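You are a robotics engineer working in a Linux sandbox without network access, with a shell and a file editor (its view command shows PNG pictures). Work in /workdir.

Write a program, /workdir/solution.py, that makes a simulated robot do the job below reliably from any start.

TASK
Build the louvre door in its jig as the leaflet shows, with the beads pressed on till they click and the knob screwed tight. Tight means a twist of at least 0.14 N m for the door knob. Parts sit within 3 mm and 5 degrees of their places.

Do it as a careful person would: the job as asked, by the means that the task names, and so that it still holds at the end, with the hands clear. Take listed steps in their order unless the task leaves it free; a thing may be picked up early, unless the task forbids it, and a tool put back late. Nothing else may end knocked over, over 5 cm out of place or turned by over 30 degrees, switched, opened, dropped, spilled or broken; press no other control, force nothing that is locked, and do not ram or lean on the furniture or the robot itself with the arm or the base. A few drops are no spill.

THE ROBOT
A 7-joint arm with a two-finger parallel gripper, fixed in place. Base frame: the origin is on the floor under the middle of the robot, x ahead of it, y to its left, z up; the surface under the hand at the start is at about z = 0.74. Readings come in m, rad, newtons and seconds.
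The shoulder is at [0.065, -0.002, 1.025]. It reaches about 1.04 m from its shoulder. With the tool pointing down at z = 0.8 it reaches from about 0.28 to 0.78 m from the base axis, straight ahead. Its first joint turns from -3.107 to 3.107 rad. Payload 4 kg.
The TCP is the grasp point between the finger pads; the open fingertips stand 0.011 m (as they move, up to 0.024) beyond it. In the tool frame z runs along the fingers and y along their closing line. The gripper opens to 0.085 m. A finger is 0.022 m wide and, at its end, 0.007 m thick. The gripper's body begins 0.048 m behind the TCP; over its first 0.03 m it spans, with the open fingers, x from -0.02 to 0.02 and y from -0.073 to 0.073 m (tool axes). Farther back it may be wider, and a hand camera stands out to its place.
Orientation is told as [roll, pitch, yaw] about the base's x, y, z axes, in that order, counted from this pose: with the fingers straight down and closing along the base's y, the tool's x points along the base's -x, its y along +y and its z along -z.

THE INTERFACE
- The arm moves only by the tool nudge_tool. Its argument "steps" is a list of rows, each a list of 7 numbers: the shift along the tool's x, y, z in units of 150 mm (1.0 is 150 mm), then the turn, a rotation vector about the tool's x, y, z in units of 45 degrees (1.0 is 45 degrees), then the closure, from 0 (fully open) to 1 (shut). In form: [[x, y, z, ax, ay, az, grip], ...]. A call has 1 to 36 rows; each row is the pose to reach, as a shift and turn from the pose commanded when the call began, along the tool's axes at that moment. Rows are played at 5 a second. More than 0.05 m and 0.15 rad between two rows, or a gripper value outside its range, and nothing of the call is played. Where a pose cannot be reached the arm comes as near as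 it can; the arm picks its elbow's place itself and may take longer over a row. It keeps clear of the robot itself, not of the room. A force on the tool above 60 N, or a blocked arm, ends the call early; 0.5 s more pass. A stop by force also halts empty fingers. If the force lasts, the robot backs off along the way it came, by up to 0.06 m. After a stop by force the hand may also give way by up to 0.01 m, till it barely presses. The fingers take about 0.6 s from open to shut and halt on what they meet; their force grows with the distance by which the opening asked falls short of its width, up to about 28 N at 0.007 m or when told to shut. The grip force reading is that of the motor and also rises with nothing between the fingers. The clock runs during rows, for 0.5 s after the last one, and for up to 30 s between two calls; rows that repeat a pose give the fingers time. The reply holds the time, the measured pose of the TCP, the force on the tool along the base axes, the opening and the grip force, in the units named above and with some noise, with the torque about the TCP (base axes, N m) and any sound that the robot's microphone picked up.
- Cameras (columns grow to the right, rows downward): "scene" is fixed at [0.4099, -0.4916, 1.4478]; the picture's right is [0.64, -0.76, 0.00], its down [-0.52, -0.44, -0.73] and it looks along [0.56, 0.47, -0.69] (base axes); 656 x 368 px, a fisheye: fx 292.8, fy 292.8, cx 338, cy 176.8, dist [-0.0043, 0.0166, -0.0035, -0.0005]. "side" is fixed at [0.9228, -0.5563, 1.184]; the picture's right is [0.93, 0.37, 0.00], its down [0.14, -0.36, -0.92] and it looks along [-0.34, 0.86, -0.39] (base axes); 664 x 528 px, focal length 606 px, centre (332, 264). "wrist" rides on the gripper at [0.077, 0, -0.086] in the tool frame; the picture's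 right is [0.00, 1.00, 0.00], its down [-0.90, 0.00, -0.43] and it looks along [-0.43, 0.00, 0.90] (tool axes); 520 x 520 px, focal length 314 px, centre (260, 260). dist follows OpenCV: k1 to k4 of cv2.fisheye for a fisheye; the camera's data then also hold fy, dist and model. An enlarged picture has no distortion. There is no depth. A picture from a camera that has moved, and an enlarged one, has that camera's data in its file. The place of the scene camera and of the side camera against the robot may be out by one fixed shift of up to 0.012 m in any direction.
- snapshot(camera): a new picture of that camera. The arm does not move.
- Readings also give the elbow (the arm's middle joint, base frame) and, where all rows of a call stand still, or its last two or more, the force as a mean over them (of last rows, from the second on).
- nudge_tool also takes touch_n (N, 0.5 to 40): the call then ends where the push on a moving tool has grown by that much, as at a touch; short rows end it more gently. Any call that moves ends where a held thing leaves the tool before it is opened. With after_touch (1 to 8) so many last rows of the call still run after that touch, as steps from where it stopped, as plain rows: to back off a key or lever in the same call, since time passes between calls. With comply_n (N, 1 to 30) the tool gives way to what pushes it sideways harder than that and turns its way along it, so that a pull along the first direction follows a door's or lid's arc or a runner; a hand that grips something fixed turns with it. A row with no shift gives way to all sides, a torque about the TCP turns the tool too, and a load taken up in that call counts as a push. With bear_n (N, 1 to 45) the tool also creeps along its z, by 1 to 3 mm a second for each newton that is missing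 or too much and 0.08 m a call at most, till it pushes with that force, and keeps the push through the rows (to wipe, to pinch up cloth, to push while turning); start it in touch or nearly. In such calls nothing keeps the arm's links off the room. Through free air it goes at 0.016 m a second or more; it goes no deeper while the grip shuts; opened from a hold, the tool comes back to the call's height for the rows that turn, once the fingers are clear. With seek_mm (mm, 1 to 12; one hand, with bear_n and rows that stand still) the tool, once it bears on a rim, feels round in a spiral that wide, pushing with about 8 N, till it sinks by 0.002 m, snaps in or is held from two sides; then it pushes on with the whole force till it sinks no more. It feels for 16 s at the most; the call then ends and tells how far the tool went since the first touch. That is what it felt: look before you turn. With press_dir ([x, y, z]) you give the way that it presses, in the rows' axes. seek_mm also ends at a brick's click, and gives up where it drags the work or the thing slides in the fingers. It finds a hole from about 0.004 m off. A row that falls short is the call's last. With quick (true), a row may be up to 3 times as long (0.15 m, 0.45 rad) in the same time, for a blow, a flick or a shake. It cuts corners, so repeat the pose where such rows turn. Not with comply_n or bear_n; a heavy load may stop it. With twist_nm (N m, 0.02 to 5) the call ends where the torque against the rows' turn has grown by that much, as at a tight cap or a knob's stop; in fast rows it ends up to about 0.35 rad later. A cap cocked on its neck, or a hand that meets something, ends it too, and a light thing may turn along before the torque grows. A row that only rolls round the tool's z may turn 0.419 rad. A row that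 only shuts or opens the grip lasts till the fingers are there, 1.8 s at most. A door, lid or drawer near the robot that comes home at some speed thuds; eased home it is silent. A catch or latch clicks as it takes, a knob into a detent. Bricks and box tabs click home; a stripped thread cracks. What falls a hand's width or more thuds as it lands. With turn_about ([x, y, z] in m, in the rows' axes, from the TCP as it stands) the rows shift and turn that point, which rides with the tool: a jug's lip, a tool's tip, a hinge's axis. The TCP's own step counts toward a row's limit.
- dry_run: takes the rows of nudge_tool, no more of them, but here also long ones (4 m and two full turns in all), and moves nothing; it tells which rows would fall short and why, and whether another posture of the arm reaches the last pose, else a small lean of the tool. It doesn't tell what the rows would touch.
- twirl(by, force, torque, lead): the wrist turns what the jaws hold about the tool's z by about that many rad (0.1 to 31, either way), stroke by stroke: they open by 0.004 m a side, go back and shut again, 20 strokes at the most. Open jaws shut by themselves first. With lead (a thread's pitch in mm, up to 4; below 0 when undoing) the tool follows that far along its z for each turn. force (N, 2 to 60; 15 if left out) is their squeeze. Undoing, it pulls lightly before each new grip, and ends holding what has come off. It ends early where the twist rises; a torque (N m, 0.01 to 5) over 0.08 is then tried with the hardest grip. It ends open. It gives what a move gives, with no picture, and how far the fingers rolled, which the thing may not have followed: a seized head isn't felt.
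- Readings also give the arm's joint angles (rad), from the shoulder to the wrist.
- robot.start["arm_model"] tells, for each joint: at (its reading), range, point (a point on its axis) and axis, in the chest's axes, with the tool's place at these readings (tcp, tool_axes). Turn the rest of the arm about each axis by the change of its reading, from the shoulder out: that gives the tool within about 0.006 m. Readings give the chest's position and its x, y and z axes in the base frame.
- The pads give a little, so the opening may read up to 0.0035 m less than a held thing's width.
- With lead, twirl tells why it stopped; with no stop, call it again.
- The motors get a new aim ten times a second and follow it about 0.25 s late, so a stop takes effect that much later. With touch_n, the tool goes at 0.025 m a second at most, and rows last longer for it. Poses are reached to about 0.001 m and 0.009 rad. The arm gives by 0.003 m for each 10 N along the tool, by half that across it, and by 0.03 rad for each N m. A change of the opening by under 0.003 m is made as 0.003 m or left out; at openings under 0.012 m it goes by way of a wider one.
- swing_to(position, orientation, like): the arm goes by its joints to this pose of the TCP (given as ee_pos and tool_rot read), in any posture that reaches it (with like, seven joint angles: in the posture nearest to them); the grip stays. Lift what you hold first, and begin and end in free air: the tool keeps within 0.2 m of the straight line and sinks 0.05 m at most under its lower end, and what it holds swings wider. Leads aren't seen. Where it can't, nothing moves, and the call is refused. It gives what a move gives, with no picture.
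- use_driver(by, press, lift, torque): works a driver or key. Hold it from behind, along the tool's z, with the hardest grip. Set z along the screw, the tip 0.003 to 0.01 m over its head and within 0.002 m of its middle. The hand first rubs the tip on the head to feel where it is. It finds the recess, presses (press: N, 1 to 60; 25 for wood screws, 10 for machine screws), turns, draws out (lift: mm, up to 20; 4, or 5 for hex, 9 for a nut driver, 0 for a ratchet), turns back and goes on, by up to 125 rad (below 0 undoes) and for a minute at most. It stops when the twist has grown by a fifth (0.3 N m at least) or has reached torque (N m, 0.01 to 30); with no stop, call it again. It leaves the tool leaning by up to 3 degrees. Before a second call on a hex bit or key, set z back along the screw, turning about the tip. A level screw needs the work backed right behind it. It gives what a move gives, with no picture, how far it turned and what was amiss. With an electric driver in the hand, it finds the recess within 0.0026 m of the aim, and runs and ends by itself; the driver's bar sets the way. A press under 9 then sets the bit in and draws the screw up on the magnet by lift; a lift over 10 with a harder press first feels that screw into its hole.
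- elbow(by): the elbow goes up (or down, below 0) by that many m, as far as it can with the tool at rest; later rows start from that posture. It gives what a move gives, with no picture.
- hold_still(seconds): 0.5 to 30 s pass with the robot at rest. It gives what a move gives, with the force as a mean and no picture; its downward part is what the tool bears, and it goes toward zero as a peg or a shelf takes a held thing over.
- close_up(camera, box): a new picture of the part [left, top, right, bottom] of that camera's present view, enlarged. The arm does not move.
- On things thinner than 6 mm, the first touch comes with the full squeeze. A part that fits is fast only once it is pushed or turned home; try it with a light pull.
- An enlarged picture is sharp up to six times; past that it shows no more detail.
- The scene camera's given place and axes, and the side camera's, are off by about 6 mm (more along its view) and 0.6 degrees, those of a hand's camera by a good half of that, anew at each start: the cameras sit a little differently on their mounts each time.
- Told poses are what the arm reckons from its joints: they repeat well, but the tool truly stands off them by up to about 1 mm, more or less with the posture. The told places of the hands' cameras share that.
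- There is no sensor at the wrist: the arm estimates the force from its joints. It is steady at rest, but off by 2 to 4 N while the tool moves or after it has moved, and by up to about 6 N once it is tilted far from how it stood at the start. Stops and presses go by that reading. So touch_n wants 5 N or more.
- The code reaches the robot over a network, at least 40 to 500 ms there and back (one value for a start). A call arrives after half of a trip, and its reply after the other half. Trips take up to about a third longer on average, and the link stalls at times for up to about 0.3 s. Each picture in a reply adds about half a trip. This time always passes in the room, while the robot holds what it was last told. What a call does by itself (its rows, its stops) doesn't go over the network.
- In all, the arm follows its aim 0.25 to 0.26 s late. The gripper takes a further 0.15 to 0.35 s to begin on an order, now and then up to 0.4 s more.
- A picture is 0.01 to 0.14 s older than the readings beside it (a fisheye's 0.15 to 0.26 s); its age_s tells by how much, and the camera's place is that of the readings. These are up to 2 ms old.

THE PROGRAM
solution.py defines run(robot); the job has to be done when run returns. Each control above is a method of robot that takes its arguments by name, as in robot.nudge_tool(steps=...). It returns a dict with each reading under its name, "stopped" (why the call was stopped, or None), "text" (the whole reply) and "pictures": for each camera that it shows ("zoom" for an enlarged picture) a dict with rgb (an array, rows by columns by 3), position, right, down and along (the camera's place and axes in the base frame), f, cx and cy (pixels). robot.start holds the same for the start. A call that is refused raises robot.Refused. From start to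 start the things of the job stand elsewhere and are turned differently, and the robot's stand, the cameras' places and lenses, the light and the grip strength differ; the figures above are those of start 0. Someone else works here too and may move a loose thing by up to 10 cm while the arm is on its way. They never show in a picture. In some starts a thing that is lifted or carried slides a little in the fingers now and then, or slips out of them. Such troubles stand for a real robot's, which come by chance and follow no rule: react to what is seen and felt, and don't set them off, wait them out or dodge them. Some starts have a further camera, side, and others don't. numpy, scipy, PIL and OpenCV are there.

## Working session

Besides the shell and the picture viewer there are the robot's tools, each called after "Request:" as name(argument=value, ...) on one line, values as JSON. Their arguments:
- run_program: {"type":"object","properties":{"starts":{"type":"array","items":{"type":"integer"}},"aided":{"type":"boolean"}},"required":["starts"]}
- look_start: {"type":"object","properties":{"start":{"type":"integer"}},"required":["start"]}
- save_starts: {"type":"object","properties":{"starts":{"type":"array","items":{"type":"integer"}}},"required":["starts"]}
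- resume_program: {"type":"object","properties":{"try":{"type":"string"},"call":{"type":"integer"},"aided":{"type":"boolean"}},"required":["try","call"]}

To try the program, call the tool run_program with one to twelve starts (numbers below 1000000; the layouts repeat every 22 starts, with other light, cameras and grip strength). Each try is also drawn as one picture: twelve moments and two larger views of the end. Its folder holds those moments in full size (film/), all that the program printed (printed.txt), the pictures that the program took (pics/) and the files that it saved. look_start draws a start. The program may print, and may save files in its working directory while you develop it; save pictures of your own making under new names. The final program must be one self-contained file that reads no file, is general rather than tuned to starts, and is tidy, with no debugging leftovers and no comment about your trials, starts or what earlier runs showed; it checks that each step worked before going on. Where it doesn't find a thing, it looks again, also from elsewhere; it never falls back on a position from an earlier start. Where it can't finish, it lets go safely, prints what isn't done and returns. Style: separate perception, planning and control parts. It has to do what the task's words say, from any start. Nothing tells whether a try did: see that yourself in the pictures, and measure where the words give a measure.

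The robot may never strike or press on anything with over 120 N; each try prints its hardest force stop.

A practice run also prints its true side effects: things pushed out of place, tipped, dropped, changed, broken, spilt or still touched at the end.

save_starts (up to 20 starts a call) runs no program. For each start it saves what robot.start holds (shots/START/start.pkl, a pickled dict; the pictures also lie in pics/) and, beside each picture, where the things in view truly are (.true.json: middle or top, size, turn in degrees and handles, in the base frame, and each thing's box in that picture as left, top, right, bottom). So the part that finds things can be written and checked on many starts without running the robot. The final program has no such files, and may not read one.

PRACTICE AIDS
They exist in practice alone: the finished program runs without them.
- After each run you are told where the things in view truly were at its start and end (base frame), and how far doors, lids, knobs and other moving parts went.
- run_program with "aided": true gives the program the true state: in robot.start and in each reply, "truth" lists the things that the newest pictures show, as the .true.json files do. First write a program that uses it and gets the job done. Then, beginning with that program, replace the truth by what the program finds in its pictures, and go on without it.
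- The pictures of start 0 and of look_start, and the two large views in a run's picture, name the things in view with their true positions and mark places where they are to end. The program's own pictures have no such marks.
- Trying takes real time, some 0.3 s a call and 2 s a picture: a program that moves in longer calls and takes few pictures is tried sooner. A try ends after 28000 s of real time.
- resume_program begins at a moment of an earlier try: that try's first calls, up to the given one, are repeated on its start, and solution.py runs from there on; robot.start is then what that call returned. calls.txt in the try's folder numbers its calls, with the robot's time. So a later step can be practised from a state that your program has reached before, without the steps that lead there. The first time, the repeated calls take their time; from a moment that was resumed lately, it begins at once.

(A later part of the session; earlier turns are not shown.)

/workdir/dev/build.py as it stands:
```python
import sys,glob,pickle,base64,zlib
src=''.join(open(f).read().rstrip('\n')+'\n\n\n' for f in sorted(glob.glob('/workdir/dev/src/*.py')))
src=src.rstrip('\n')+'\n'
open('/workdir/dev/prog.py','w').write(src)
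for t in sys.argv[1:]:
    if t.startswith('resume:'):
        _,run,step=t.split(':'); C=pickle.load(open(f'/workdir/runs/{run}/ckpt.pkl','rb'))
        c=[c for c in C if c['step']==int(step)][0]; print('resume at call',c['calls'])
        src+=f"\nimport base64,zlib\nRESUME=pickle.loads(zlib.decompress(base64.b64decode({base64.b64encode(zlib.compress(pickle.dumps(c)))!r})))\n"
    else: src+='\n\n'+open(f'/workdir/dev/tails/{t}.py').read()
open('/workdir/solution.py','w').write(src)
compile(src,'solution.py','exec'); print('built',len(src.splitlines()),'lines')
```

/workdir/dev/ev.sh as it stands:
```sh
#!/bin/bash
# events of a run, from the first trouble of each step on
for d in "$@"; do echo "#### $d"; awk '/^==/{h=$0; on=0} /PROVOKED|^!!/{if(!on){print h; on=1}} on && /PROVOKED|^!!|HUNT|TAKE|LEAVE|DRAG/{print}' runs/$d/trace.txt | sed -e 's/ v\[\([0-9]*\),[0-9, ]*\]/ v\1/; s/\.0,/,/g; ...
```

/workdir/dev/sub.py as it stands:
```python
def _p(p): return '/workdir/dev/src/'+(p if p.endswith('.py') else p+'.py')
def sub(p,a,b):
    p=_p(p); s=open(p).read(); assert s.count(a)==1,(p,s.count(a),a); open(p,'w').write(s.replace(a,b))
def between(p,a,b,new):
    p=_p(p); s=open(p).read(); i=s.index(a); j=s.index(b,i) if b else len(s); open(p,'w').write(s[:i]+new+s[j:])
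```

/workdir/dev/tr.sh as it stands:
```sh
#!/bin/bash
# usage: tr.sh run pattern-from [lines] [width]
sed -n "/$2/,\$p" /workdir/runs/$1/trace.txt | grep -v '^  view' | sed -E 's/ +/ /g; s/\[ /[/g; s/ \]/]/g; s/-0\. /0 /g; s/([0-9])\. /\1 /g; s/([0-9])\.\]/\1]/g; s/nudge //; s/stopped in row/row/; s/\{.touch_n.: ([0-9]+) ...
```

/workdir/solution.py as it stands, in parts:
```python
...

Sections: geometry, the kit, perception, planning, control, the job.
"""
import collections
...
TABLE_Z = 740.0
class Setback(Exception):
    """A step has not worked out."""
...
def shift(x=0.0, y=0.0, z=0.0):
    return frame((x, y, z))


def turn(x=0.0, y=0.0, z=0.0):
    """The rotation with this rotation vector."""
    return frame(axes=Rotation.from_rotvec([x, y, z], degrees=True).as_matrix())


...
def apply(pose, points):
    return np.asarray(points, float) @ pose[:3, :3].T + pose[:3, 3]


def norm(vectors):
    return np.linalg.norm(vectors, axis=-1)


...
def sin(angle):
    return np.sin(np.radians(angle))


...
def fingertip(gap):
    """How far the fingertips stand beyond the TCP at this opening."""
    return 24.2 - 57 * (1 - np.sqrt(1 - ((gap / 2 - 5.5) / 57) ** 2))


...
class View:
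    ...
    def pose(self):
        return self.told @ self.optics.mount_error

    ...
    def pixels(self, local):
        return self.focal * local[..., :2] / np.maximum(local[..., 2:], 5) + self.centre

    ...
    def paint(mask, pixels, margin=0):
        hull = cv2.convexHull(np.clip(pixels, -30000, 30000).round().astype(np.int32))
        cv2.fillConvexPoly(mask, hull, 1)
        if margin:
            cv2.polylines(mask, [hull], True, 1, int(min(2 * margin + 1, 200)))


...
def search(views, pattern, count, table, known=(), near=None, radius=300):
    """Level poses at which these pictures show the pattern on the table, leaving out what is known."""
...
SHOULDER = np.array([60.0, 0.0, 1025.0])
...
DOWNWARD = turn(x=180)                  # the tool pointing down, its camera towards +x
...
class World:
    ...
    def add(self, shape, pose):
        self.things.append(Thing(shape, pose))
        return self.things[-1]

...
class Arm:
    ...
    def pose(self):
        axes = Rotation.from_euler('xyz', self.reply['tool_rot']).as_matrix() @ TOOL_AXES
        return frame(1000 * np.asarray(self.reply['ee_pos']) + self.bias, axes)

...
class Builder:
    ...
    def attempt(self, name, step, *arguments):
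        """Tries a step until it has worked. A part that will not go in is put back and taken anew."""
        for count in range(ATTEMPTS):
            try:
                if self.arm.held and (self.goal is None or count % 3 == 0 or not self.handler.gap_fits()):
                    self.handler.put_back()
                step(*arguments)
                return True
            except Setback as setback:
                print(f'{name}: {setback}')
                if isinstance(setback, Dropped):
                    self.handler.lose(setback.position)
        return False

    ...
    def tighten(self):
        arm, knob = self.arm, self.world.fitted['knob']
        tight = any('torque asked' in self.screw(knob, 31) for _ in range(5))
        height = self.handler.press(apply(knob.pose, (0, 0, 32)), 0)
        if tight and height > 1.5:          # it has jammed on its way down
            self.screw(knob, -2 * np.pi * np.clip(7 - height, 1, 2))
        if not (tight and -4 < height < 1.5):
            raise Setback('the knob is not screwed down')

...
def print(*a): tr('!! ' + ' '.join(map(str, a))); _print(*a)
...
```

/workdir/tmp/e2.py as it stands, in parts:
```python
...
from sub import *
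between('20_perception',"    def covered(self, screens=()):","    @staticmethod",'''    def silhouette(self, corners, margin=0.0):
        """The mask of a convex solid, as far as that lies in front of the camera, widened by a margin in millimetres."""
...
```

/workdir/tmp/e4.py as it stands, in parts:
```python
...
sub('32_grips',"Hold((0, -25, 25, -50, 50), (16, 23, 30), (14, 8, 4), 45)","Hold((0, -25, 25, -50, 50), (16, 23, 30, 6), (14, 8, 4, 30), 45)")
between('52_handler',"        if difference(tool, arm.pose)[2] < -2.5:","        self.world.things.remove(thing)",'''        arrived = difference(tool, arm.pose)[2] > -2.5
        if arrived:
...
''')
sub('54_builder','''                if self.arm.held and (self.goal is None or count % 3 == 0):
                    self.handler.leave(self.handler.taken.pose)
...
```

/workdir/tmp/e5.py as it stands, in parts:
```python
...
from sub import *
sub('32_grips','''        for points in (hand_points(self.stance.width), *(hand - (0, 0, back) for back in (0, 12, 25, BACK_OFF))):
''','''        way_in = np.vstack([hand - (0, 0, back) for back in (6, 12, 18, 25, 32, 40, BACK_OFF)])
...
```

```bash
cd /workdir && bash dev/tr.sh 038_start164 '== 19 knob' 24 200; echo; bash dev/ev.sh 038_start161 | tail -22 | cut -c1-130
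```

```text
== 19 knob
 #801 n=19 F=[-0.9 -0.4 1.5] gap=0.0 | err=[-0.1 -0.5 0 -0.1 -0.1 -0.1]
 fit119 knob v[217] d=[-1.31 -2.21 -0.01 0 0 -2.62] sup=0.94/0.00 n=94
 fit120 knob v[217] d=[-5.31 -2.21 -0.01 0 0 -3.27] sup=0.94/0.00 n=94
 fit121 knob v[217] d=[-1.3 -6.22 -0.01 0 0 -4.46] sup=0.93/0.00 n=94
 fit122 knob v[217] d=[2.69 -2.21 -0.01 0 0 -1.48] sup=0.95/0.00 n=94
 fit123 knob v[217] d=[-1.31 1.79 -0.01 0 0 -1.65] sup=0.95/0.00 n=94
 TAKE knob at=[-60.8 177.4 3.9] up=[0 0 1] yaw=121 (0.0, 10.0, 20.0, 90.0, 0.0, 0.0, 0.0) w=31.8
 #804 n=4 F=[-0.9 -0.4 1.4] gap=52.5 | err=[-0.1 -0.2 0 -0.1 -0.1 -0.1]
 #805 n=14 F=[0.2 -2.5 1.7] gap=52.5 | err=[0.3 -1 -0.2 -0.1 0.1 -0]
 fit124 knob v[218, 219] d=[-0.12 -0.21 -0.15 -0.01 0 0] sup=0.95/0.00 n=191
 #808 n=13 T9 F=[0 -2 0.7] gap=52.5 | err=[1.1 -0.3 0.3 -0.1 0 0.1]
 #809 n=4 F=[0 -2 0.8] gap=0.0 | err=[1.1 -0.2 -0.1 -0.1 0 0.1]
 #810 n=4 F=[0 -2 0.8] gap=51.6 | err=[1.2 -0.2 -0.1 -0.1 0 0.1]
 #811 n=7 F=[-0.9 -0.8 2] gap=51.6 | err=[0.7 -0.3 -0.1 -0.2 0 0.1]
!! knob: the fingers have missed the knob
 #812 n=14 F=[-1.7 -1.9 3] gap=51.6 | err=[-0.5 0.1 0.1 0.2 0 -0]
 fit125 knob v[221] d=[1.38 -5.7 0 0 0 0.5] sup=0.30/0.00 n=94
 fit126 knob v[221] d=[-2.63 -5.74 0 0 0 0.81] sup=0.30/0.00 n=94
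 fit127 knob v[221] d=[3.4 2.89 0 0 0 -0.48] sup=0.12/0.00 n=113
 fit128 knob v[221] d=[-1.08 3.49 0 0 0 -1.01] sup=0.15/0.00 n=101
 fit129 knob v[221] d=[1.37 -1.82 0 0 0 0.18] sup=0.30/0.00 n=94
 #815 n=9 F=[-1.6 -1.8 1.4] gap=51.6 | err=[-0.2 0.4 -0.3 0.3 -0.2 0]
 fit130 knob v[223] d=[6.2 -2.93 0 0 0 -1.73] sup=0.30/0.00 n=91

 HUNT8 bead v156 m=1.10 sc=0.33 at=[444.6 22. 7.1] up=[0.08 0.27 0.96] yaw=-148
 HUNT9 bead v160 m=1.16 sc=0.36 at=[444.3 22.5 7.2] up=[0.08 0.39 0.92] yaw=-148
 TAKE bead at=[444.9 23.2 8.6] up=[0.09 0.51 0.86] yaw=-148 (28, 1.5, 16, 180, -20, 16, 0) w=24.7
!! near bead: the bead is no longer where it was
 HUNT10 bead v169 m=1.06 sc=0.37 at=[444.6 23.5 7.8] up=[0.08 0.48 0.87] yaw=-148
 HUNT11 bead v173 m=1.23 sc=0.41 at=[444.8 23.3 8.8] up=[-0.09 -0.5 0.86] yaw=33
 HUNT12 bead v177 m=1.21 sc=0.36 at=[444.7 22.4 5.4] up=[0.08 -0.1 -0.99] yaw=-148
 HUNT13 bead v181 m=1.17 sc=0.37 at=[440.9 20.2 9.9] up=[0.06 0.49 0.87] yaw=-148
 TAKE bead at=[444.8 23.3 8.8] up=[-0.09 -0.5 0.86] yaw=33 (-28, 1.5, 16, 0, -20, -16, 0) w=24.8
!! near bead: the bead is no longer where it was
 HUNT14 bead v190 m=1.13 sc=0.38 at=[444. 22.8 8.4] up=[-0.08 -0.49 0.87] yaw=32
 HUNT15 bead v194 m=1.16 sc=0.35 at=[445.2 23.3 8.8] up=[0.09 0.5 0.86] yaw=-148
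 HUNT16 bead v198 m=1.19 sc=0.33 at=[444.5 22.1 5.4] up=[-0.08 -0.14 0.99] yaw=32
 HUNT17 bead v202 m=1.09 sc=0.28 at=[444.4 22.3 5.3] up=[-0.08 -0.11 0.99] yaw=32
 TAKE bead at=[444.5 22.1 5.4] up=[-0.08 -0.14 0.99] yaw=32 (-50, 1.5, 16, 0, -10, 0, 0) w=24.0
== 19 knob
 PROVOKED knob at [-2. -4. 65.]
!! knob: the knob SLIP
 HUNT18 knob v217 m=1.38 sc=0.23 at=[-16.1 100.4 46. ] up=[0. 0. 1.] yaw=93
 TAKE knob at=[-16.1 100.4 46. ] up=[0. 0. 1.] yaw=93 (0, 10, 20, 45, 0, 0, 0) w=31.8
== 21 clearing off
!! The door is built.
```

```bash
cd /workdir && python3 dev/build.py && python3 - <<'E'
import ast,re,collections
src=open('/workdir/solution.py').read(); T=ast.parse(src)
words=collections.Counter(re.findall(r'[A-Za-z_]\w*',re.sub(r'""".*?"""|#.*','',src,flags=0)))
defs=set()
for n in ast.walk(T):
    if isinstance(n,(ast.FunctionDef,ast.ClassDef)): defs.add(n.name)
    if isinstance(n,ast.Attribute) and isinstance(n.ctx,ast.Store): defs.add(n.attr)
for n in T.body:
    if isinstance(n,ast.Assign):
        for t in n.targets:
            defs|={x.id for x in ast.walk(t) if isinstance(x,ast.Name)}
    if isinstance(n,(ast.Import,ast.ImportFrom)): defs|={(a.asname or a.name) for a in n.names}
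print('once:',[d for d in defs if words[d]<2])
loads={n.attr for n in ast.walk(T) if isinstance(n,ast.Attribute) and isinstance(n.ctx,ast.Load)}
print('attrs never read:',{n.attr for n in ast.walk(T) if isinstance(n,ast.Attribute) and isinstance(n.ctx,ast.Store)}-loads)
for f in ast.walk(T):
    if isinstance(f,ast.FunctionDef):
        st={n.id for n in ast.walk(f) if isinstance(n,ast.Name) and isinstance(n.ctx,ast.Store)}|{a.arg for a in f.args.args}
        ld={n.id for n in ast.walk(f) if isinstance(n,ast.Name) and isinstance(n.ctx,ast.Load)}
        u=st-ld-{'_','self'}
        if u: print(f.name,u)
L=src.splitlines(); print(len(L),'lines; longest',max(map(len,L)),[i+1 for i,l in enumerate(L) if len(l)>130])
print([l.strip() for l in L if re.search(r'truth|open\(|pickle|print\(|\btrial|start [0-9]|TODO|debug',l)])
E
```

```text
built 2155 lines
once: ['run']
attrs never read: set()
__init__ {'layer'}
scores {'row'}
tighten {'arm'}
2155 lines; longest 141 [163, 347, 1287, 1325, 1788]
["print('Not done: ' + ', '.join(name for name, *_ in steps) if steps else 'The door is built.')", "print(f'{name}: {setback}')"]
```

```bash
cd /workdir && for n in 163 347 1287 1325 1788; do sed -n "${n}p" solution.py; done; awk 'length>125' solution.py | wc -l; grep -n "^# ===\|^# ----\|^    # ----" -A1 solution.py | grep -v '^--\|=====\|^[0-9]*-$' | cut -c1-100
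```

```text
        return norm(self.middle - apply(pose, self.shape.middle)) < distance and norm(np.cross(self.pose[:3, 2], pose[:3, 2])) < sin(angle)
            self.paint(mask, self.pixels(np.vstack([front[:, 0], *cuts])), margin and 1 + margin * self.focal / front[..., 2].mean())
        places = [(abs(radius - 620) / 60 + abs(twist) / 45, shift(*SHOULDER[:2], TABLE_Z) @ turn(z=azimuth) @ shift(radius) @ turn(z=twist))
        hands += [base @ shift(along, across, under.max()) @ turn(z=twist) @ DOWNWARD @ shift(z=-fingertip(0))] if len(under) else []
            raise Setback(f'the fingers have missed the {shape.name}' if arrived else f'something is in the way at the {shape.name}')
18
37-# Geometry
184-# The kit and the hand
281-# Perception
363:# ---- materials and the plan view -----------------------------------------------------
522:# ---- fitting a shape to the edges in pictures ----------------------------------------
725:# ---- finding the things on the table -------------------------------------------------
791:# ---- finding a part that may lie anyhow ----------------------------------------------
1004-# Planning
1141:# ---- grips ---------------------------------------------------------------------------
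1339-# Control
1509-# The job: looking
1689-# The job: taking, carrying and leaving parts
1874-# The job: the leaflet's steps
1956:    # ---- what the steps share --------------------------------------------------------
2022:    # ---- the steps -------------------------------------------------------------------
```

```bash
cd /workdir && python3 - <<'E'
import sys; sys.path.insert(0,'dev')
from sub import *
sub('00_head','''        return norm(self.middle - apply(pose, self.shape.middle)) < distance and norm(np.cross(self.pose[:3, 2], pose[:3, 2])) < sin(angle)
''','''        near = norm(self.middle - apply(pose, self.shape.middle)) < distance
        return near and norm(np.cross(self.pose[:3, 2], pose[:3, 2])) < sin(angle)
''')
sub('20_perception','''            self.paint(mask, self.pixels(np.vstack([front[:, 0], *cuts])), margin and 1 + margin * self.focal / front[..., 2].mean())
''','''            widening = margin and 1 + margin * self.focal / front[..., 2].mean()
            self.paint(mask, self.pixels(np.vstack([front[:, 0], *cuts])), widening)
''')
sub('32_grips','''        places = [(abs(radius - 620) / 60 + abs(twist) / 45, shift(*SHOULDER[:2], TABLE_Z) @ turn(z=azimuth) @ shift(radius) @ turn(z=twist))
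''','''        places = [(abs(radius - 620) / 60 + abs(twist) / 45,
                   shift(*SHOULDER[:2], TABLE_Z) @ turn(z=azimuth) @ shift(radius) @ turn(z=twist))
''')
sub('32_grips','''        hands += [base @ shift(along, across, under.max()) @ turn(z=twist) @ DOWNWARD @ shift(z=-fingertip(0))] if len(under) else []
''','''        if len(under):
            hands.append(base @ shift(along, across, under.max()) @ turn(z=twist) @ DOWNWARD @ shift(z=-fingertip(0)))
''')
sub('52_handler','''            raise Setback(f'the fingers have missed the {shape.name}' if arrived else f'something is in the way at the {shape.name}')
''','''            raise Setback(('the fingers have missed the ' if arrived else 'something is in the way at the ') + shape.name)
''')
sub('54_builder',"        arm, knob = self.arm, self.world.fitted['knob']\n","        knob = self.world.fitted['knob']\n")
sub('54_builder','''            except Setback as setback:
''','''            except (Setback, ValueError, cv2.error) as setback:         # the latter two where a picture shows too little
''')
sub('00_head','''Sections: geometry, the kit, perception, planning, control, the job.
''','''Sections: geometry, the kit and the hand, perception, planning, control, and the job that joins them.
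''')
E
python3 dev/build.py && sed -n '/^    def attempt/,/^    def begin/p' solution.py && python3 -c "import solution" && cp solution.py tmp/final_040.py && cp -r dev/src tmp/src_040 && cat dev/ends.py
```

```text
built 2159 lines
    def attempt(self, name, step, *arguments):
        """Tries a step until it has worked. A part that will not go in is put back and taken anew."""
        for count in range(ATTEMPTS):
            try:
                if self.arm.held and (self.goal is None or count % 3 == 0 or not self.handler.gap_fits()):
                    self.handler.put_back()
                step(*arguments)
                return True
            except (Setback, ValueError, cv2.error) as setback:         # the latter two where a picture shows too little
                print(f'{name}: {setback}')
                if isinstance(setback, Dropped):
                    self.handler.lose(setback.position)
        return False

    def begin(self):
import sys,glob,cv2,numpy as np
# last wrist picture of each try of a run
ims=[]
for d in sorted(glob.glob(f'/workdir/runs/{sys.argv[1]}_*')):
    p=sorted(glob.glob(d+'/pics/*wrist*.png'))
    if not p: print('no pics',d); continue
    im=cv2.imread(p[-1]); im=cv2.resize(im[40:440,10:510],(500,400)); cv2.putText(im,d.split('_')[-1],(5,20),0,.7,(0,0,255),2); ims.append(im)
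while len(ims)%4: ims.append(0*ims[0])
cv2.imwrite('/workdir/tmp/a.png',np.vstack([np.hstack(ims[k:k+4]) for k in range(0,len(ims),4)]))
```

Request:
run_program(starts=[200,201,202,203,204,205,206,207,208,209,210,211])

```text
start 200: the program ran to its end; ended at 887 s after 423 calls; force stops 0; side effects: none; picture: runs/040_start200/film.png
truly, at the start (base frame, m): knob stile middle [0.306, 0.456, 0.761], turned 45.0 degrees; plain stile middle [0.252, 0.5, 0.755], turned 45.0 degrees; door rail middle [0.951, 0.197, 0.755], turned -106.0 degrees; door rail middle [0.136, 0.599, 0.755], turned 28.0 degrees; walnut peg middle [0.254, 0.647, 0.767], turned -135.0 degrees; walnut peg middle [0.279, 0.622, 0.767], turned -135.0 degrees; walnut peg middle [0.279, 0.673, 0.767], turned -135.0 degrees; walnut peg middle [0.305, 0.647, 0.767], turned -135.0 degrees; louvre slat middle [0.588, 0.035, 0.77], turned -45.0 degrees; louvre slat middle [0.606, 0.016, 0.77], turned -45.0 degrees; louvre slat middle [0.624, -0.002, 0.77], turned -45.0 degrees; louvre slat middle [0.643, -0.02, 0.77], turned -45.0 degrees; louvre slat middle [0.661, -0.039, 0.77], turned -45.0 degrees; louvre slat middle [0.68, -0.057, 0.77], turned -45.0 degrees; louvre slat middle [0.698, -0.076, 0.77], turned -45.0 degrees; louvre slat middle [0.716, -0.094, 0.77], turned -45.0 degrees
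truly, at the end (base frame, m): knob stile middle [0.306, 0.456, 0.761], turned 45.0 degrees; plain stile middle [0.252, 0.5, 0.755], turned 45.0 degrees; door rail middle [0.951, 0.197, 0.755], turned -106.0 degrees; door rail middle [0.136, 0.599, 0.755], turned 28.0 degrees; walnut peg middle [0.254, 0.647, 0.767], turned -135.0 degrees; walnut peg middle [0.279, 0.622, 0.767], turned -135.0 degrees; walnut peg middle [0.279, 0.673, 0.767], turned -135.0 degrees; walnut peg middle [0.305, 0.647, 0.767], turned -135.0 degrees; louvre slat middle [0.588, 0.035, 0.77], turned -45.0 degrees; louvre slat middle [0.606, 0.016, 0.77], turned -45.0 degrees; louvre slat middle [0.624, -0.002, 0.77], turned -45.0 degrees; louvre slat middle [0.643, -0.02, 0.77], turned -45.0 degrees; louvre slat middle [0.661, -0.039, 0.77], turned -45.0 degrees; louvre slat middle [0.68, -0.057, 0.77], turned -45.0 degrees; louvre slat middle [0.698, -0.076, 0.77], turned -45.0 degrees; louvre slat middle [0.716, -0.094, 0.77], turned -45.0 degrees
first stile: no knob stile is to be found
first stile: no knob stile is to be found
first stile: no knob stile is to be found
first stile: no knob stile is to be found
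first stile: no knob stile is to be found
first stile: no knob stile is to be found
first stile: no knob stile is to be found
first stile: no knob stile is to be found
first stile: no knob stile is to be found
Not done: first stile, second stile, left rail, right rail, peg 1, peg 2, peg 3, peg 4, slat 1, slat 2, slat 3, slat 4, slat 5, slat 6, slat 7, slat 8, slat 9, far bead, near bead, knob, tightening the knob

start 201: the program ran to its end; ended at 1277 s after 468 calls; force stops 0; side effects: none; picture: runs/040_start201/film.png
truly, at the start (base frame, m): knob stile middle [0.527, 0.098, 0.761], turned -4.0 degrees; plain stile middle [0.532, 0.179, 0.755], turned -1.0 degrees; door rail middle [0.74, -0.48, 0.755], turned 172.0 degrees; door rail middle [0.43, 0.336, 0.755], turned 47.0 degrees; walnut peg middle [0.587, 0.278, 0.767], turned 180.0 degrees; walnut peg middle [0.587, 0.242, 0.767], turned 180.0 degrees; walnut peg middle [0.623, 0.278, 0.767], turned 180.0 degrees; walnut peg middle [0.623, 0.242, 0.767], turned 180.0 degrees; louvre slat middle [0.39, -0.391, 0.77], turned -90.0 degrees; louvre slat middle [0.39, -0.417, 0.77], turned -90.0 degrees; louvre slat middle [0.39, -0.443, 0.77], turned -90.0 degrees; louvre slat middle [0.39, -0.469, 0.77], turned -90.0 degrees; louvre slat middle [0.39, -0.495, 0.77], turned -90.0 degrees; louvre slat middle [0.39, -0.521, 0.77], turned -90.0 degrees; louvre slat middle [0.39, -0.547, 0.77], turned -90.0 degrees; louvre slat middle [0.39, -0.573, 0.77], turned -90.0 degrees
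truly, at the end (base frame, m): knob stile middle [0.397, -0.15, 0.773], turned -90.0 degrees; plain stile middle [0.573, -0.15, 0.767], turned -90.0 degrees; door rail middle [0.485, -0.298, 0.767], turned 90.0 degrees; door rail middle [0.485, -0.003, 0.767], turned 90.0 degrees; walnut peg middle [0.397, -0.297, 0.773], turned 87.0 degrees; walnut peg middle [0.397, -0.003, 0.773], turned 135.0 degrees; walnut peg middle [0.573, -0.297, 0.773], turned 91.0 degrees; walnut peg middle [0.573, -0.003, 0.773], turned 135.0 degrees; louvre slat middle [0.486, -0.044, 0.768], turned -90.0 degrees; louvre slat middle [0.486, -0.07, 0.768], turned -90.0 degrees; louvre slat middle [0.486, -0.096, 0.768], turned -90.0 degrees; louvre slat middle [0.485, -0.122, 0.768], turned -90.0 degrees; louvre slat middle [0.485, -0.148, 0.768], turned -90.0 degrees; louvre slat middle [0.485, -0.174, 0.768], turned -90.0 degrees; louvre slat middle [0.486, -0.2, 0.768], turned -90.0 degrees; louvre slat middle [0.486, -0.226, 0.768], turned -90.0 degrees
The door is built.

start 202: the program ran to its end; ended at 1281 s after 450 calls; force stops 0; side effects: none; picture: runs/040_start202/film.png
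truly, at the start (base frame, m): knob stile middle [0.749, 0.148, 0.761], turned -1.0 degrees; plain stile middle [0.653, 0.228, 0.755], turned -178.0 degrees; door rail middle [0.689, -0.459, 0.755], turned 38.0 degrees; door rail middle [0.402, 0.354, 0.755], turned -127.0 degrees; walnut peg middle [0.587, 0.328, 0.767], turned 180.0 degrees; walnut peg middle [0.587, 0.292, 0.767], turned 180.0 degrees; walnut peg middle [0.623, 0.328, 0.767], turned 180.0 degrees; walnut peg middle [0.623, 0.292, 0.767], turned 180.0 degrees; louvre slat middle [0.39, -0.341, 0.77], turned -90.0 degrees; louvre slat middle [0.39, -0.367, 0.77], turned -90.0 degrees; louvre slat middle [0.39, -0.393, 0.77], turned -90.0 degrees; louvre slat middle [0.39, -0.419, 0.77], turned -90.0 degrees; louvre slat middle [0.39, -0.445, 0.77], turned -90.0 degrees; louvre slat middle [0.39, -0.471, 0.77], turned -90.0 degrees; louvre slat middle [0.39, -0.497, 0.77], turned -90.0 degrees; louvre slat middle [0.39, -0.523, 0.77], turned -90.0 degrees
truly, at the end (base frame, m): knob stile middle [0.397, -0.1, 0.773], turned -90.0 degrees; plain stile middle [0.573, -0.1, 0.767], turned -90.0 degrees; door rail middle [0.485, -0.247, 0.767], turned 90.0 degrees; door rail middle [0.485, 0.047, 0.767], turned -90.0 degrees; walnut peg middle [0.397, -0.247, 0.773], turned 91.0 degrees; walnut peg middle [0.397, 0.047, 0.773], turned 135.0 degrees; walnut peg middle [0.573, -0.247, 0.773], turned 91.0 degrees; walnut peg middle [0.573, 0.047, 0.773], turned 135.0 degrees; louvre slat middle [0.485, 0.007, 0.768], turned -90.0 degrees; louvre slat middle [0.486, -0.019, 0.768], turned -90.0 degrees; louvre slat middle [0.485, -0.045, 0.768], turned -90.0 degrees; louvre slat middle [0.485,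 -0.071, 0.768], turned -90.0 degrees; louvre slat middle [0.485, -0.097, 0.768], turned -90.0 degrees; louvre slat middle [0.485, -0.123, 0.768], turned -90.0 degrees; louvre slat middle [0.485, -0.149, 0.768], turned -90.0 degrees; louvre slat middle [0.485, -0.175, 0.768], turned -90.0 degrees
The door is built.

start 203: the program ran to its end; ended at 1151 s after 479 calls; force stops 0; side effects: none; picture: runs/040_start203/film.png
truly, at the start (base frame, m): knob stile middle [0.474, 0.05, 0.761], turned 3.0 degrees; plain stile middle [0.468, 0.122, 0.755], turned 0.0 degrees; door rail middle [0.714, -0.536, 0.755], turned 122.0 degrees; door rail middle [0.381, 0.279, 0.755], turned 16.0 degrees; walnut peg middle [0.587, 0.228, 0.767], turned 180.0 degrees; walnut peg middle [0.587, 0.192, 0.767], turned 180.0 degrees; walnut peg middle [0.623, 0.228, 0.767], turned 180.0 degrees; walnut peg middle [0.623, 0.192, 0.767], turned 180.0 degrees; louvre slat middle [0.39, -0.441, 0.77], turned -90.0 degrees; louvre slat middle [0.39, -0.467, 0.77], turned -90.0 degrees; louvre slat middle [0.39, -0.493, 0.77], turned -90.0 degrees; louvre slat middle [0.39, -0.519, 0.77], turned -90.0 degrees; louvre slat middle [0.39, -0.545, 0.77], turned -90.0 degrees; louvre slat middle [0.39, -0.571, 0.77], turned -90.0 degrees; louvre slat middle [0.39, -0.597, 0.77], turned -90.0 degrees; louvre slat middle [0.39, -0.623, 0.77], turned -90.0 degrees
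truly, at the end (base frame, m): knob stile middle [0.397, -0.2, 0.773], turned -90.0 degrees; plain stile middle [0.573, -0.2, 0.767], turned -90.0 degrees; door rail middle [0.485, -0.347, 0.767], turned 90.0 degrees; door rail middle [0.485, -0.053, 0.767], turned -90.0 degrees; walnut peg middle [0.573, -0.053, 0.773], turned 135.0 degrees; walnut peg middle [0.397, -0.053, 0.773], turned 179.0 degrees; walnut peg middle [0.574, -0.347, 0.773], turned 135.0 degrees; walnut peg middle [0.397, -0.347, 0.773], turned 135.0 degrees; louvre slat middle [0.485, -0.094, 0.768], turned -90.0 degrees; louvre slat middle [0.485, -0.12, 0.768], turned -90.0 degrees; louvre slat middle [0.485, -0.146, 0.768], turned -90.0 degrees; louvre slat middle [0.486, -0.172, 0.768], turned -90.0 degrees; louvre slat middle [0.485, -0.198, 0.768], turned -90.0 degrees; louvre slat middle [0.485, -0.224, 0.768], turned -90.0 degrees; louvre slat middle [0.485, -0.25, 0.768], turned -90.0 degrees; louvre slat middle [0.485, -0.276, 0.768], turned -90.0 degrees
The door is built.

start 204: the program ran to its end; ended at 1222 s after 476 calls; force stops 0; side effects: none; picture: runs/040_start204/film.png
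truly, at the start (base frame, m): knob stile middle [0.3, 0.449, 0.761], turned 47.0 degrees; plain stile middle [0.252, 0.5, 0.755], turned 45.0 degrees; door rail middle [0.925, 0.098, 0.755], turned -151.0 degrees; door rail middle [0.113, 0.542, 0.755], turned 156.0 degrees; walnut peg middle [0.254, 0.647, 0.767], turned -135.0 degrees; walnut peg middle [0.279, 0.622, 0.767], turned -135.0 degrees; walnut peg middle [0.279, 0.672, 0.767], turned -135.0 degrees; walnut peg middle [0.305, 0.647, 0.767], turned -135.0 degrees; louvre slat middle [0.588, 0.035, 0.77], turned -45.0 degrees; louvre slat middle [0.606, 0.016, 0.77], turned -45.0 degrees; louvre slat middle [0.624, -0.002, 0.77], turned -45.0 degrees; louvre slat middle [0.643, -0.021, 0.77], turned -45.0 degrees; louvre slat middle [0.661, -0.039, 0.77], turned -45.0 degrees; louvre slat middle [0.68, -0.057, 0.77], turned -45.0 degrees; louvre slat middle [0.698, -0.076, 0.77], turned -45.0 degrees; louvre slat middle [0.716, -0.094, 0.77], turned -45.0 degrees
truly, at the end (base frame, m): knob stile middle [0.422, 0.21, 0.773], turned -45.0 degrees; plain stile middle [0.547, 0.335, 0.767], turned -45.0 degrees; door rail middle [0.589, 0.168, 0.767], turned -45.0 degrees; door rail middle [0.38, 0.377, 0.767], turned 135.0 degrees; walnut peg middle [0.443, 0.439, 0.773], turned -180.0 degrees; walnut peg middle [0.318, 0.314, 0.773], turned -180.0 degrees; walnut peg middle [0.651, 0.231, 0.773], turned 134.0 degrees; walnut peg middle [0.526, 0.106, 0.773], turned 140.0 degrees; louvre slat middle [0.409, 0.348, 0.768], turned -45.0 degrees; louvre slat middle [0.428, 0.33, 0.768], turned -45.0 degrees; louvre slat middle [0.446, 0.311, 0.768], turned -45.0 degrees; louvre slat middle [0.464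, 0.293, 0.768], turned -45.0 degrees; louvre slat middle [0.483, 0.274, 0.768], turned -45.0 degrees; louvre slat middle [0.501, 0.256, 0.768], turned -45.0 degrees; louvre slat middle [0.52, 0.238, 0.768], turned -45.0 degrees; louvre slat middle [0.537, 0.219, 0.768], turned -45.0 degrees
The door is built.

start 205: the program ran to its end; ended at 1211 s after 487 calls; force stops 0; side effects: none; picture: runs/040_start205/film.png
truly, at the start (base frame, m): knob stile middle [0.37, 0.437, 0.761], turned -139.0 degrees; plain stile middle [0.288, 0.465, 0.755], turned 45.0 degrees; door rail middle [0.944, 0.129, 0.755], turned 56.0 degrees; door rail middle [0.16, 0.57, 0.755], turned -124.0 degrees; walnut peg middle [0.289, 0.612, 0.767], turned -135.0 degrees; walnut peg middle [0.315, 0.586, 0.767], turned -135.0 degrees; walnut peg middle [0.315, 0.637, 0.767], turned -135.0 degrees; walnut peg middle [0.34, 0.612, 0.767], turned -135.0 degrees; louvre slat middle [0.623, -0.001, 0.77], turned -45.0 degrees; louvre slat middle [0.641, -0.019, 0.77], turned -45.0 degrees; louvre slat middle [0.66, -0.037, 0.77], turned -45.0 degrees; louvre slat middle [0.678, -0.056, 0.77], turned -45.0 degrees; louvre slat middle [0.697, -0.074, 0.77], turned -45.0 degrees; louvre slat middle [0.715, -0.092, 0.77], turned -45.0 degrees; louvre slat middle [0.733, -0.111, 0.77], turned -45.0 degrees; louvre slat middle [0.752, -0.129, 0.77], turned -45.0 degrees
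truly, at the end (base frame, m): knob stile middle [0.457, 0.175, 0.773], turned -45.0 degrees; plain stile middle [0.582, 0.3, 0.767], turned -45.0 degrees; door rail middle [0.624, 0.133, 0.767], turned 135.0 degrees; door rail middle [0.415, 0.341, 0.767], turned 135.0 degrees; walnut peg middle [0.478, 0.404, 0.773], turned -180.0 degrees; walnut peg middle [0.353, 0.279, 0.773], turned -135.0 degrees; walnut peg middle [0.686, 0.195, 0.773], turned 135.0 degrees; walnut peg middle [0.562, 0.071, 0.773], turned 180.0 degrees; louvre slat middle [0.445, 0.313, 0.768], turned -45.0 degrees; louvre slat middle [0.463, 0.294, 0.768], turned -45.0 degrees; louvre slat middle [0.481, 0.276, 0.768], turned -45.0 degrees; louvre slat middle [0.499, 0.257, 0.768], turned -45.0 degrees; louvre slat middle [0.518, 0.239, 0.768], turned -45.0 degrees; louvre slat middle [0.536, 0.22, 0.768], turned -45.0 degrees; louvre slat middle [0.554, 0.202, 0.768], turned -45.0 degrees; louvre slat middle [0.573, 0.184, 0.768], turned -45.0 degrees
The door is built.

start 206: the program ran to its end; ended at 1152 s after 476 calls; force stops 0; side effects: none; picture: runs/040_start206/film.png
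truly, at the start (base frame, m): knob stile middle [0.337, 0.497, 0.761], turned 45.0 degrees; plain stile middle [0.277, 0.535, 0.755], turned 44.0 degrees; door rail middle [0.943, 0.255, 0.755], turned 114.0 degrees; door rail middle [0.193, 0.714, 0.755], turned -64.0 degrees; walnut peg middle [0.289, 0.682, 0.767], turned -135.0 degrees; walnut peg middle [0.315, 0.657, 0.767], turned -135.0 degrees; walnut peg middle [0.315, 0.708, 0.767], turned -135.0 degrees; walnut peg middle [0.34, 0.682, 0.767], turned -135.0 degrees; louvre slat middle [0.623, 0.07, 0.77], turned -45.0 degrees; louvre slat middle [0.641, 0.052, 0.77], turned -45.0 degrees; louvre slat middle [0.66, 0.033, 0.77], turned -45.0 degrees; louvre slat middle [0.678, 0.015, 0.77], turned -45.0 degrees; louvre slat middle [0.697, -0.003, 0.77], turned -45.0 degrees; louvre slat middle [0.715, -0.022, 0.77], turned -45.0 degrees; louvre slat middle [0.733, -0.04, 0.77], turned -45.0 degrees; louvre slat middle [0.752, -0.059, 0.77], turned -45.0 degrees
truly, at the end (base frame, m): knob stile middle [0.457, 0.245, 0.773], turned -45.0 degrees; plain stile middle [0.582, 0.37, 0.767], turned -45.0 degrees; door rail middle [0.623, 0.203, 0.767], turned 135.0 degrees; door rail middle [0.415, 0.411, 0.767], turned -45.0 degrees; walnut peg middle [0.478, 0.474, 0.773], turned -180.0 degrees; walnut peg middle [0.353, 0.349, 0.773], turned -180.0 degrees; walnut peg middle [0.686, 0.266, 0.773], turned 180.0 degrees; walnut peg middle [0.561, 0.141, 0.773], turned 138.0 degrees; louvre slat middle [0.444, 0.383, 0.768], turned -45.0 degrees; louvre slat middle [0.463, 0.365, 0.768], turned -45.0 degrees; louvre slat middle [0.481, 0.346, 0.768], turned -45.0 degrees; louvre slat middle [0.499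, 0.328, 0.768], turned -45.0 degrees; louvre slat middle [0.517, 0.309, 0.768], turned -45.0 degrees; louvre slat middle [0.536, 0.291, 0.768], turned -45.0 degrees; louvre slat middle [0.554, 0.272, 0.768], turned -45.0 degrees; louvre slat middle [0.573, 0.255, 0.768], turned -45.0 degrees
The door is built.

start 207: the program ran to its end; ended at 1200 s after 478 calls; force stops 0; side effects: none; picture: runs/040_start207/film.png
truly, at the start (base frame, m): knob stile middle [0.337, 0.471, 0.761], turned -136.0 degrees; plain stile middle [0.281, 0.521, 0.755], turned 44.0 degrees; door rail middle [0.87, 0.15, 0.755], turned 44.0 degrees; door rail middle [0.16, 0.634, 0.755], turned -119.0 degrees; walnut peg middle [0.289, 0.682, 0.767], turned -135.0 degrees; walnut peg middle [0.315, 0.657, 0.767], turned -135.0 degrees; walnut peg middle [0.315, 0.708, 0.767], turned -135.0 degrees; walnut peg middle [0.34, 0.682, 0.767], turned -135.0 degrees; louvre slat middle [0.623, 0.07, 0.77], turned -45.0 degrees; louvre slat middle [0.641, 0.052, 0.77], turned -45.0 degrees; louvre slat middle [0.66, 0.033, 0.77], turned -45.0 degrees; louvre slat middle [0.678, 0.015, 0.77], turned -45.0 degrees; louvre slat middle [0.697, -0.003, 0.77], turned -45.0 degrees; louvre slat middle [0.715, -0.022, 0.77], turned -45.0 degrees; louvre slat middle [0.733, -0.04, 0.77], turned -45.0 degrees; louvre slat middle [0.752, -0.059, 0.77], turned -45.0 degrees
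truly, at the end (base frame, m): knob stile middle [0.457, 0.246, 0.773], turned -45.0 degrees; plain stile middle [0.582, 0.37, 0.767], turned -45.0 degrees; door rail middle [0.624, 0.203, 0.767], turned 135.0 degrees; door rail middle [0.415, 0.412, 0.767], turned 135.0 degrees; walnut peg middle [0.478, 0.474, 0.773], turned -180.0 degrees; walnut peg middle [0.353, 0.349, 0.773], turned -180.0 degrees; walnut peg middle [0.686, 0.266, 0.773], turned -180.0 degrees; walnut peg middle [0.561, 0.142, 0.773], turned 128.0 degrees; louvre slat middle [0.444, 0.383, 0.768], turned -45.0 degrees; louvre slat middle [0.462, 0.365, 0.768], turned -45.0 degrees; louvre slat middle [0.48, 0.346, 0.768], turned -45.0 degrees; louvre slat middle [0.499, 0.328, 0.768], turned -45.0 degrees; louvre slat middle [0.518, 0.31, 0.768], turned -45.0 degrees; louvre slat middle [0.536, 0.291, 0.768], turned -45.0 degrees; louvre slat middle [0.555, 0.273, 0.768], turned -45.0 degrees; louvre slat middle [0.573, 0.255, 0.768], turned -45.0 degrees
The door is built.

start 208: the program ran to its end; ended at 1205 s after 446 calls; force stops 0; side effects: none; picture: runs/040_start208/film.png
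truly, at the start (base frame, m): knob stile middle [0.223, 0.508, 0.761], turned 40.0 degrees; plain stile middle [0.182, 0.571, 0.755], turned 45.0 degrees; door rail middle [0.823, 0.227, 0.755], turned 51.0 degrees; door rail middle [0.06, 0.656, 0.755], turned -95.0 degrees; walnut peg middle [0.183, 0.718, 0.767], turned -135.0 degrees; walnut peg middle [0.209, 0.692, 0.767], turned -135.0 degrees; walnut peg middle [0.209, 0.743, 0.767], turned -135.0 degrees; walnut peg middle [0.234, 0.718, 0.767], turned -135.0 degrees; louvre slat middle [0.517, 0.105, 0.77], turned -45.0 degrees; louvre slat middle [0.535, 0.087, 0.77], turned -45.0 degrees; louvre slat middle [0.554, 0.069, 0.77], turned -45.0 degrees; louvre slat middle [0.572, 0.05, 0.77], turned -45.0 degrees; louvre slat middle [0.59, 0.032, 0.77], turned -45.0 degrees; louvre slat middle [0.609, 0.013, 0.77], turned -45.0 degrees; louvre slat middle [0.627, -0.005, 0.77], turned -45.0 degrees; louvre slat middle [0.646, -0.023, 0.77], turned -45.0 degrees
truly, at the end (base frame, m): knob stile middle [0.351, 0.281, 0.773], turned -45.0 degrees; plain stile middle [0.476, 0.406, 0.767], turned -45.0 degrees; door rail middle [0.517, 0.239, 0.767], turned -45.0 degrees; door rail middle [0.309, 0.447, 0.767], turned 135.0 degrees; walnut peg middle [0.455, 0.177, 0.773], turned -180.0 degrees; walnut peg middle [0.247, 0.384, 0.773], turned -180.0 degrees; walnut peg middle [0.58, 0.301, 0.773], turned -180.0 degrees; walnut peg middle [0.372, 0.509, 0.773], turned 180.0 degrees; louvre slat middle [0.339, 0.419, 0.768], turned -45.0 degrees; louvre slat middle [0.356, 0.4, 0.768], turned -45.0 degrees; louvre slat middle [0.375, 0.381, 0.768], turned -45.0 degrees; louvre slat middle [0.393, 0.363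, 0.768], turned -45.0 degrees; louvre slat middle [0.412, 0.345, 0.768], turned -45.0 degrees; louvre slat middle [0.43, 0.326, 0.768], turned -45.0 degrees; louvre slat middle [0.448, 0.308, 0.768], turned -45.0 degrees; louvre slat middle [0.467, 0.289, 0.768], turned -45.0 degrees
The door is built.

start 209: the program ran to its end; ended at 1751 s after 700 calls; force stops 0; side effects: none; picture: runs/040_start209/film.png
truly, at the start (base frame, m): knob stile middle [0.328, 0.39, 0.761], turned 50.0 degrees; plain stile middle [0.306, 0.494, 0.755], turned 40.0 degrees; door rail middle [0.962, 0.032, 0.755], turned -135.0 degrees; door rail middle [0.143, 0.498, 0.755], turned -62.0 degrees; walnut peg middle [0.289, 0.612, 0.767], turned -135.0 degrees; walnut peg middle [0.315, 0.586, 0.767], turned -135.0 degrees; walnut peg middle [0.315, 0.637, 0.767], turned -135.0 degrees; walnut peg middle [0.34, 0.612, 0.767], turned -135.0 degrees; louvre slat middle [0.623, -0.001, 0.77], turned -45.0 degrees; louvre slat middle [0.641, -0.019, 0.77], turned -45.0 degrees; louvre slat middle [0.66, -0.037, 0.77], turned -45.0 degrees; louvre slat middle [0.678, -0.056, 0.77], turned -45.0 degrees; louvre slat middle [0.697, -0.074, 0.77], turned -45.0 degrees; louvre slat middle [0.715, -0.092, 0.77], turned -45.0 degrees; louvre slat middle [0.733, -0.111, 0.77], turned -45.0 degrees; louvre slat middle [0.752, -0.129, 0.77], turned -45.0 degrees
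truly, at the end (base frame, m): knob stile middle [0.457, 0.175, 0.773], turned -45.0 degrees; plain stile middle [0.582, 0.299, 0.767], turned -45.0 degrees; door rail middle [0.624, 0.133, 0.767], turned -45.0 degrees; door rail middle [0.415, 0.341, 0.767], turned -45.0 degrees; walnut peg middle [0.478, 0.403, 0.773], turned -180.0 degrees; walnut peg middle [0.353, 0.279, 0.773], turned -134.0 degrees; walnut peg middle [0.686, 0.195, 0.773], turned 60.0 degrees; walnut peg middle [0.561, 0.071, 0.773], turned -180.0 degrees; louvre slat middle [0.444, 0.312, 0.768], turned -45.0 degrees; louvre slat middle [0.463, 0.294, 0.768], turned -45.0 degrees; louvre slat middle [0.481, 0.275, 0.768], turned -45.0 degrees; louvre slat middle [0.499, 0.257, 0.768], turned -45.0 degrees; louvre slat middle [0.518, 0.239, 0.768], turned -45.0 degrees; louvre slat middle [0.536, 0.221, 0.768], turned -45.0 degrees; louvre slat middle [0.554, 0.202, 0.768], turned -45.0 degrees; louvre slat middle [0.573, 0.183, 0.768], turned -45.0 degrees
second stile: the plain stile has slipped out of the fingers
right rail: the rail has slipped out of the fingers
peg 4: the peg has slipped out of the fingers
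peg 4: the peg has slipped out of the fingers
The door is built.

start 210: the program ran to its end; ended at 1279 s after 469 calls; force stops 0; side effects: none; picture: runs/040_start210/film.png
truly, at the start (base frame, m): knob stile middle [0.393, 0.525, 0.761], turned 46.0 degrees; plain stile middle [0.309, 0.534, 0.755], turned 46.0 degrees; door rail middle [1.016, 0.275, 0.755], turned 73.0 degrees; door rail middle [0.158, 0.61, 0.755], turned 54.0 degrees; walnut peg middle [0.289, 0.682, 0.767], turned -135.0 degrees; walnut peg middle [0.315, 0.657, 0.767], turned -135.0 degrees; walnut peg middle [0.315, 0.708, 0.767], turned -135.0 degrees; walnut peg middle [0.34, 0.682, 0.767], turned -135.0 degrees; louvre slat middle [0.623, 0.07, 0.77], turned -45.0 degrees; louvre slat middle [0.641, 0.052, 0.77], turned -45.0 degrees; louvre slat middle [0.66, 0.033, 0.77], turned -45.0 degrees; louvre slat middle [0.678, 0.015, 0.77], turned -45.0 degrees; louvre slat middle [0.697, -0.003, 0.77], turned -45.0 degrees; louvre slat middle [0.715, -0.022, 0.77], turned -45.0 degrees; louvre slat middle [0.733, -0.04, 0.77], turned -45.0 degrees; louvre slat middle [0.752, -0.059, 0.77], turned -45.0 degrees
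truly, at the end (base frame, m): knob stile middle [0.457, 0.246, 0.773], turned -45.0 degrees; plain stile middle [0.582, 0.37, 0.767], turned -45.0 degrees; door rail middle [0.624, 0.204, 0.767], turned 135.0 degrees; door rail middle [0.416, 0.412, 0.767], turned -45.0 degrees; walnut peg middle [0.478, 0.474, 0.773], turned -180.0 degrees; walnut peg middle [0.354, 0.349, 0.773], turned 180.0 degrees; walnut peg middle [0.686, 0.266, 0.773], turned -180.0 degrees; walnut peg middle [0.561, 0.142, 0.773], turned 136.0 degrees; louvre slat middle [0.444, 0.383, 0.768], turned -45.0 degrees; louvre slat middle [0.462, 0.365, 0.768], turned -45.0 degrees; louvre slat middle [0.481, 0.346, 0.768], turned -45.0 degrees; louvre slat middle [0.499, 0.328, 0.768], turned -45.0 degrees; louvre slat middle [0.517, 0.309, 0.768], turned -45.0 degrees; louvre slat middle [0.536, 0.291, 0.768], turned -45.0 degrees; louvre slat middle [0.554, 0.273, 0.768], turned -45.0 degrees; louvre slat middle [0.573, 0.254, 0.768], turned -45.0 degrees
The door is built.

start 211: the program ran to its end; ended at 1255 s after 485 calls; force stops 0; side effects: none; picture: runs/040_start211/film.png
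truly, at the start (base frame, m): knob stile middle [0.284, 0.437, 0.761], turned 44.0 degrees; plain stile middle [0.252, 0.513, 0.755], turned 45.0 degrees; door rail middle [0.879, 0.105, 0.755], turned 33.0 degrees; door rail middle [0.097, 0.613, 0.755], turned 112.0 degrees; walnut peg middle [0.254, 0.647, 0.767], turned -135.0 degrees; walnut peg middle [0.279, 0.622, 0.767], turned -135.0 degrees; walnut peg middle [0.279, 0.672, 0.767], turned -135.0 degrees; walnut peg middle [0.305, 0.647, 0.767], turned -135.0 degrees; louvre slat middle [0.588, 0.035, 0.77], turned -45.0 degrees; louvre slat middle [0.606, 0.016, 0.77], turned -45.0 degrees; louvre slat middle [0.624, -0.002, 0.77], turned -45.0 degrees; louvre slat middle [0.643, -0.021, 0.77], turned -45.0 degrees; louvre slat middle [0.661, -0.039, 0.77], turned -45.0 degrees; louvre slat middle [0.68, -0.057, 0.77], turned -45.0 degrees; louvre slat middle [0.698, -0.076, 0.77], turned -45.0 degrees; louvre slat middle [0.716, -0.094, 0.77], turned -45.0 degrees
truly, at the end (base frame, m): knob stile middle [0.422, 0.21, 0.773], turned -45.0 degrees; plain stile middle [0.547, 0.335, 0.767], turned -45.0 degrees; door rail middle [0.589, 0.168, 0.767], turned -45.0 degrees; door rail middle [0.38, 0.376, 0.767], turned 135.0 degrees; walnut peg middle [0.443, 0.439, 0.773], turned 180.0 degrees; walnut peg middle [0.318, 0.314, 0.773], turned 180.0 degrees; walnut peg middle [0.651, 0.23, 0.773], turned 138.0 degrees; walnut peg middle [0.526, 0.106, 0.773], turned 148.0 degrees; louvre slat middle [0.409, 0.348, 0.768], turned -45.0 degrees; louvre slat middle [0.428, 0.329, 0.768], turned -45.0 degrees; louvre slat middle [0.446, 0.311, 0.768], turned -45.0 degrees; louvre slat middle [0.464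, 0.292, 0.768], turned -45.0 degrees; louvre slat middle [0.483, 0.274, 0.768], turned -45.0 degrees; louvre slat middle [0.501, 0.255, 0.768], turned -45.0 degrees; louvre slat middle [0.519, 0.237, 0.768], turned -45.0 degrees; louvre slat middle [0.538, 0.219, 0.768], turned -45.0 degrees
The door is built.
```

```bash
cd /workdir && python3 - <<'E'
import glob,cv2,numpy as np
fs=sorted(glob.glob('/workdir/runs/040_start200/pics/*wrist.png'))
print(len(fs),[f.split('/')[-1][:3] for f in fs[:32]])
fs=[fs[k] for k in (1,2,3,8,9,10)]
ims=[cv2.putText(cv2.resize(cv2.imread(f),(440,440)),f.split('/')[-1][:4],(5,20),0,0.6,(0,0,255),2) for f in fs]
cv2.imwrite('/workdir/tmp/a.png',np.vstack([np.hstack(ims[i:i+3]) for i in (0,3)]))
E
```

```text
187 ['000', '004', '006', '009', '011', '015', '020', '023', '026', '029', '035', '038', '041', '043', '046', '048', '051', '053', '057', '061', '064', '066', '069', '071', '074', '078', '081', '084', '088', '090', '092', '095']
```

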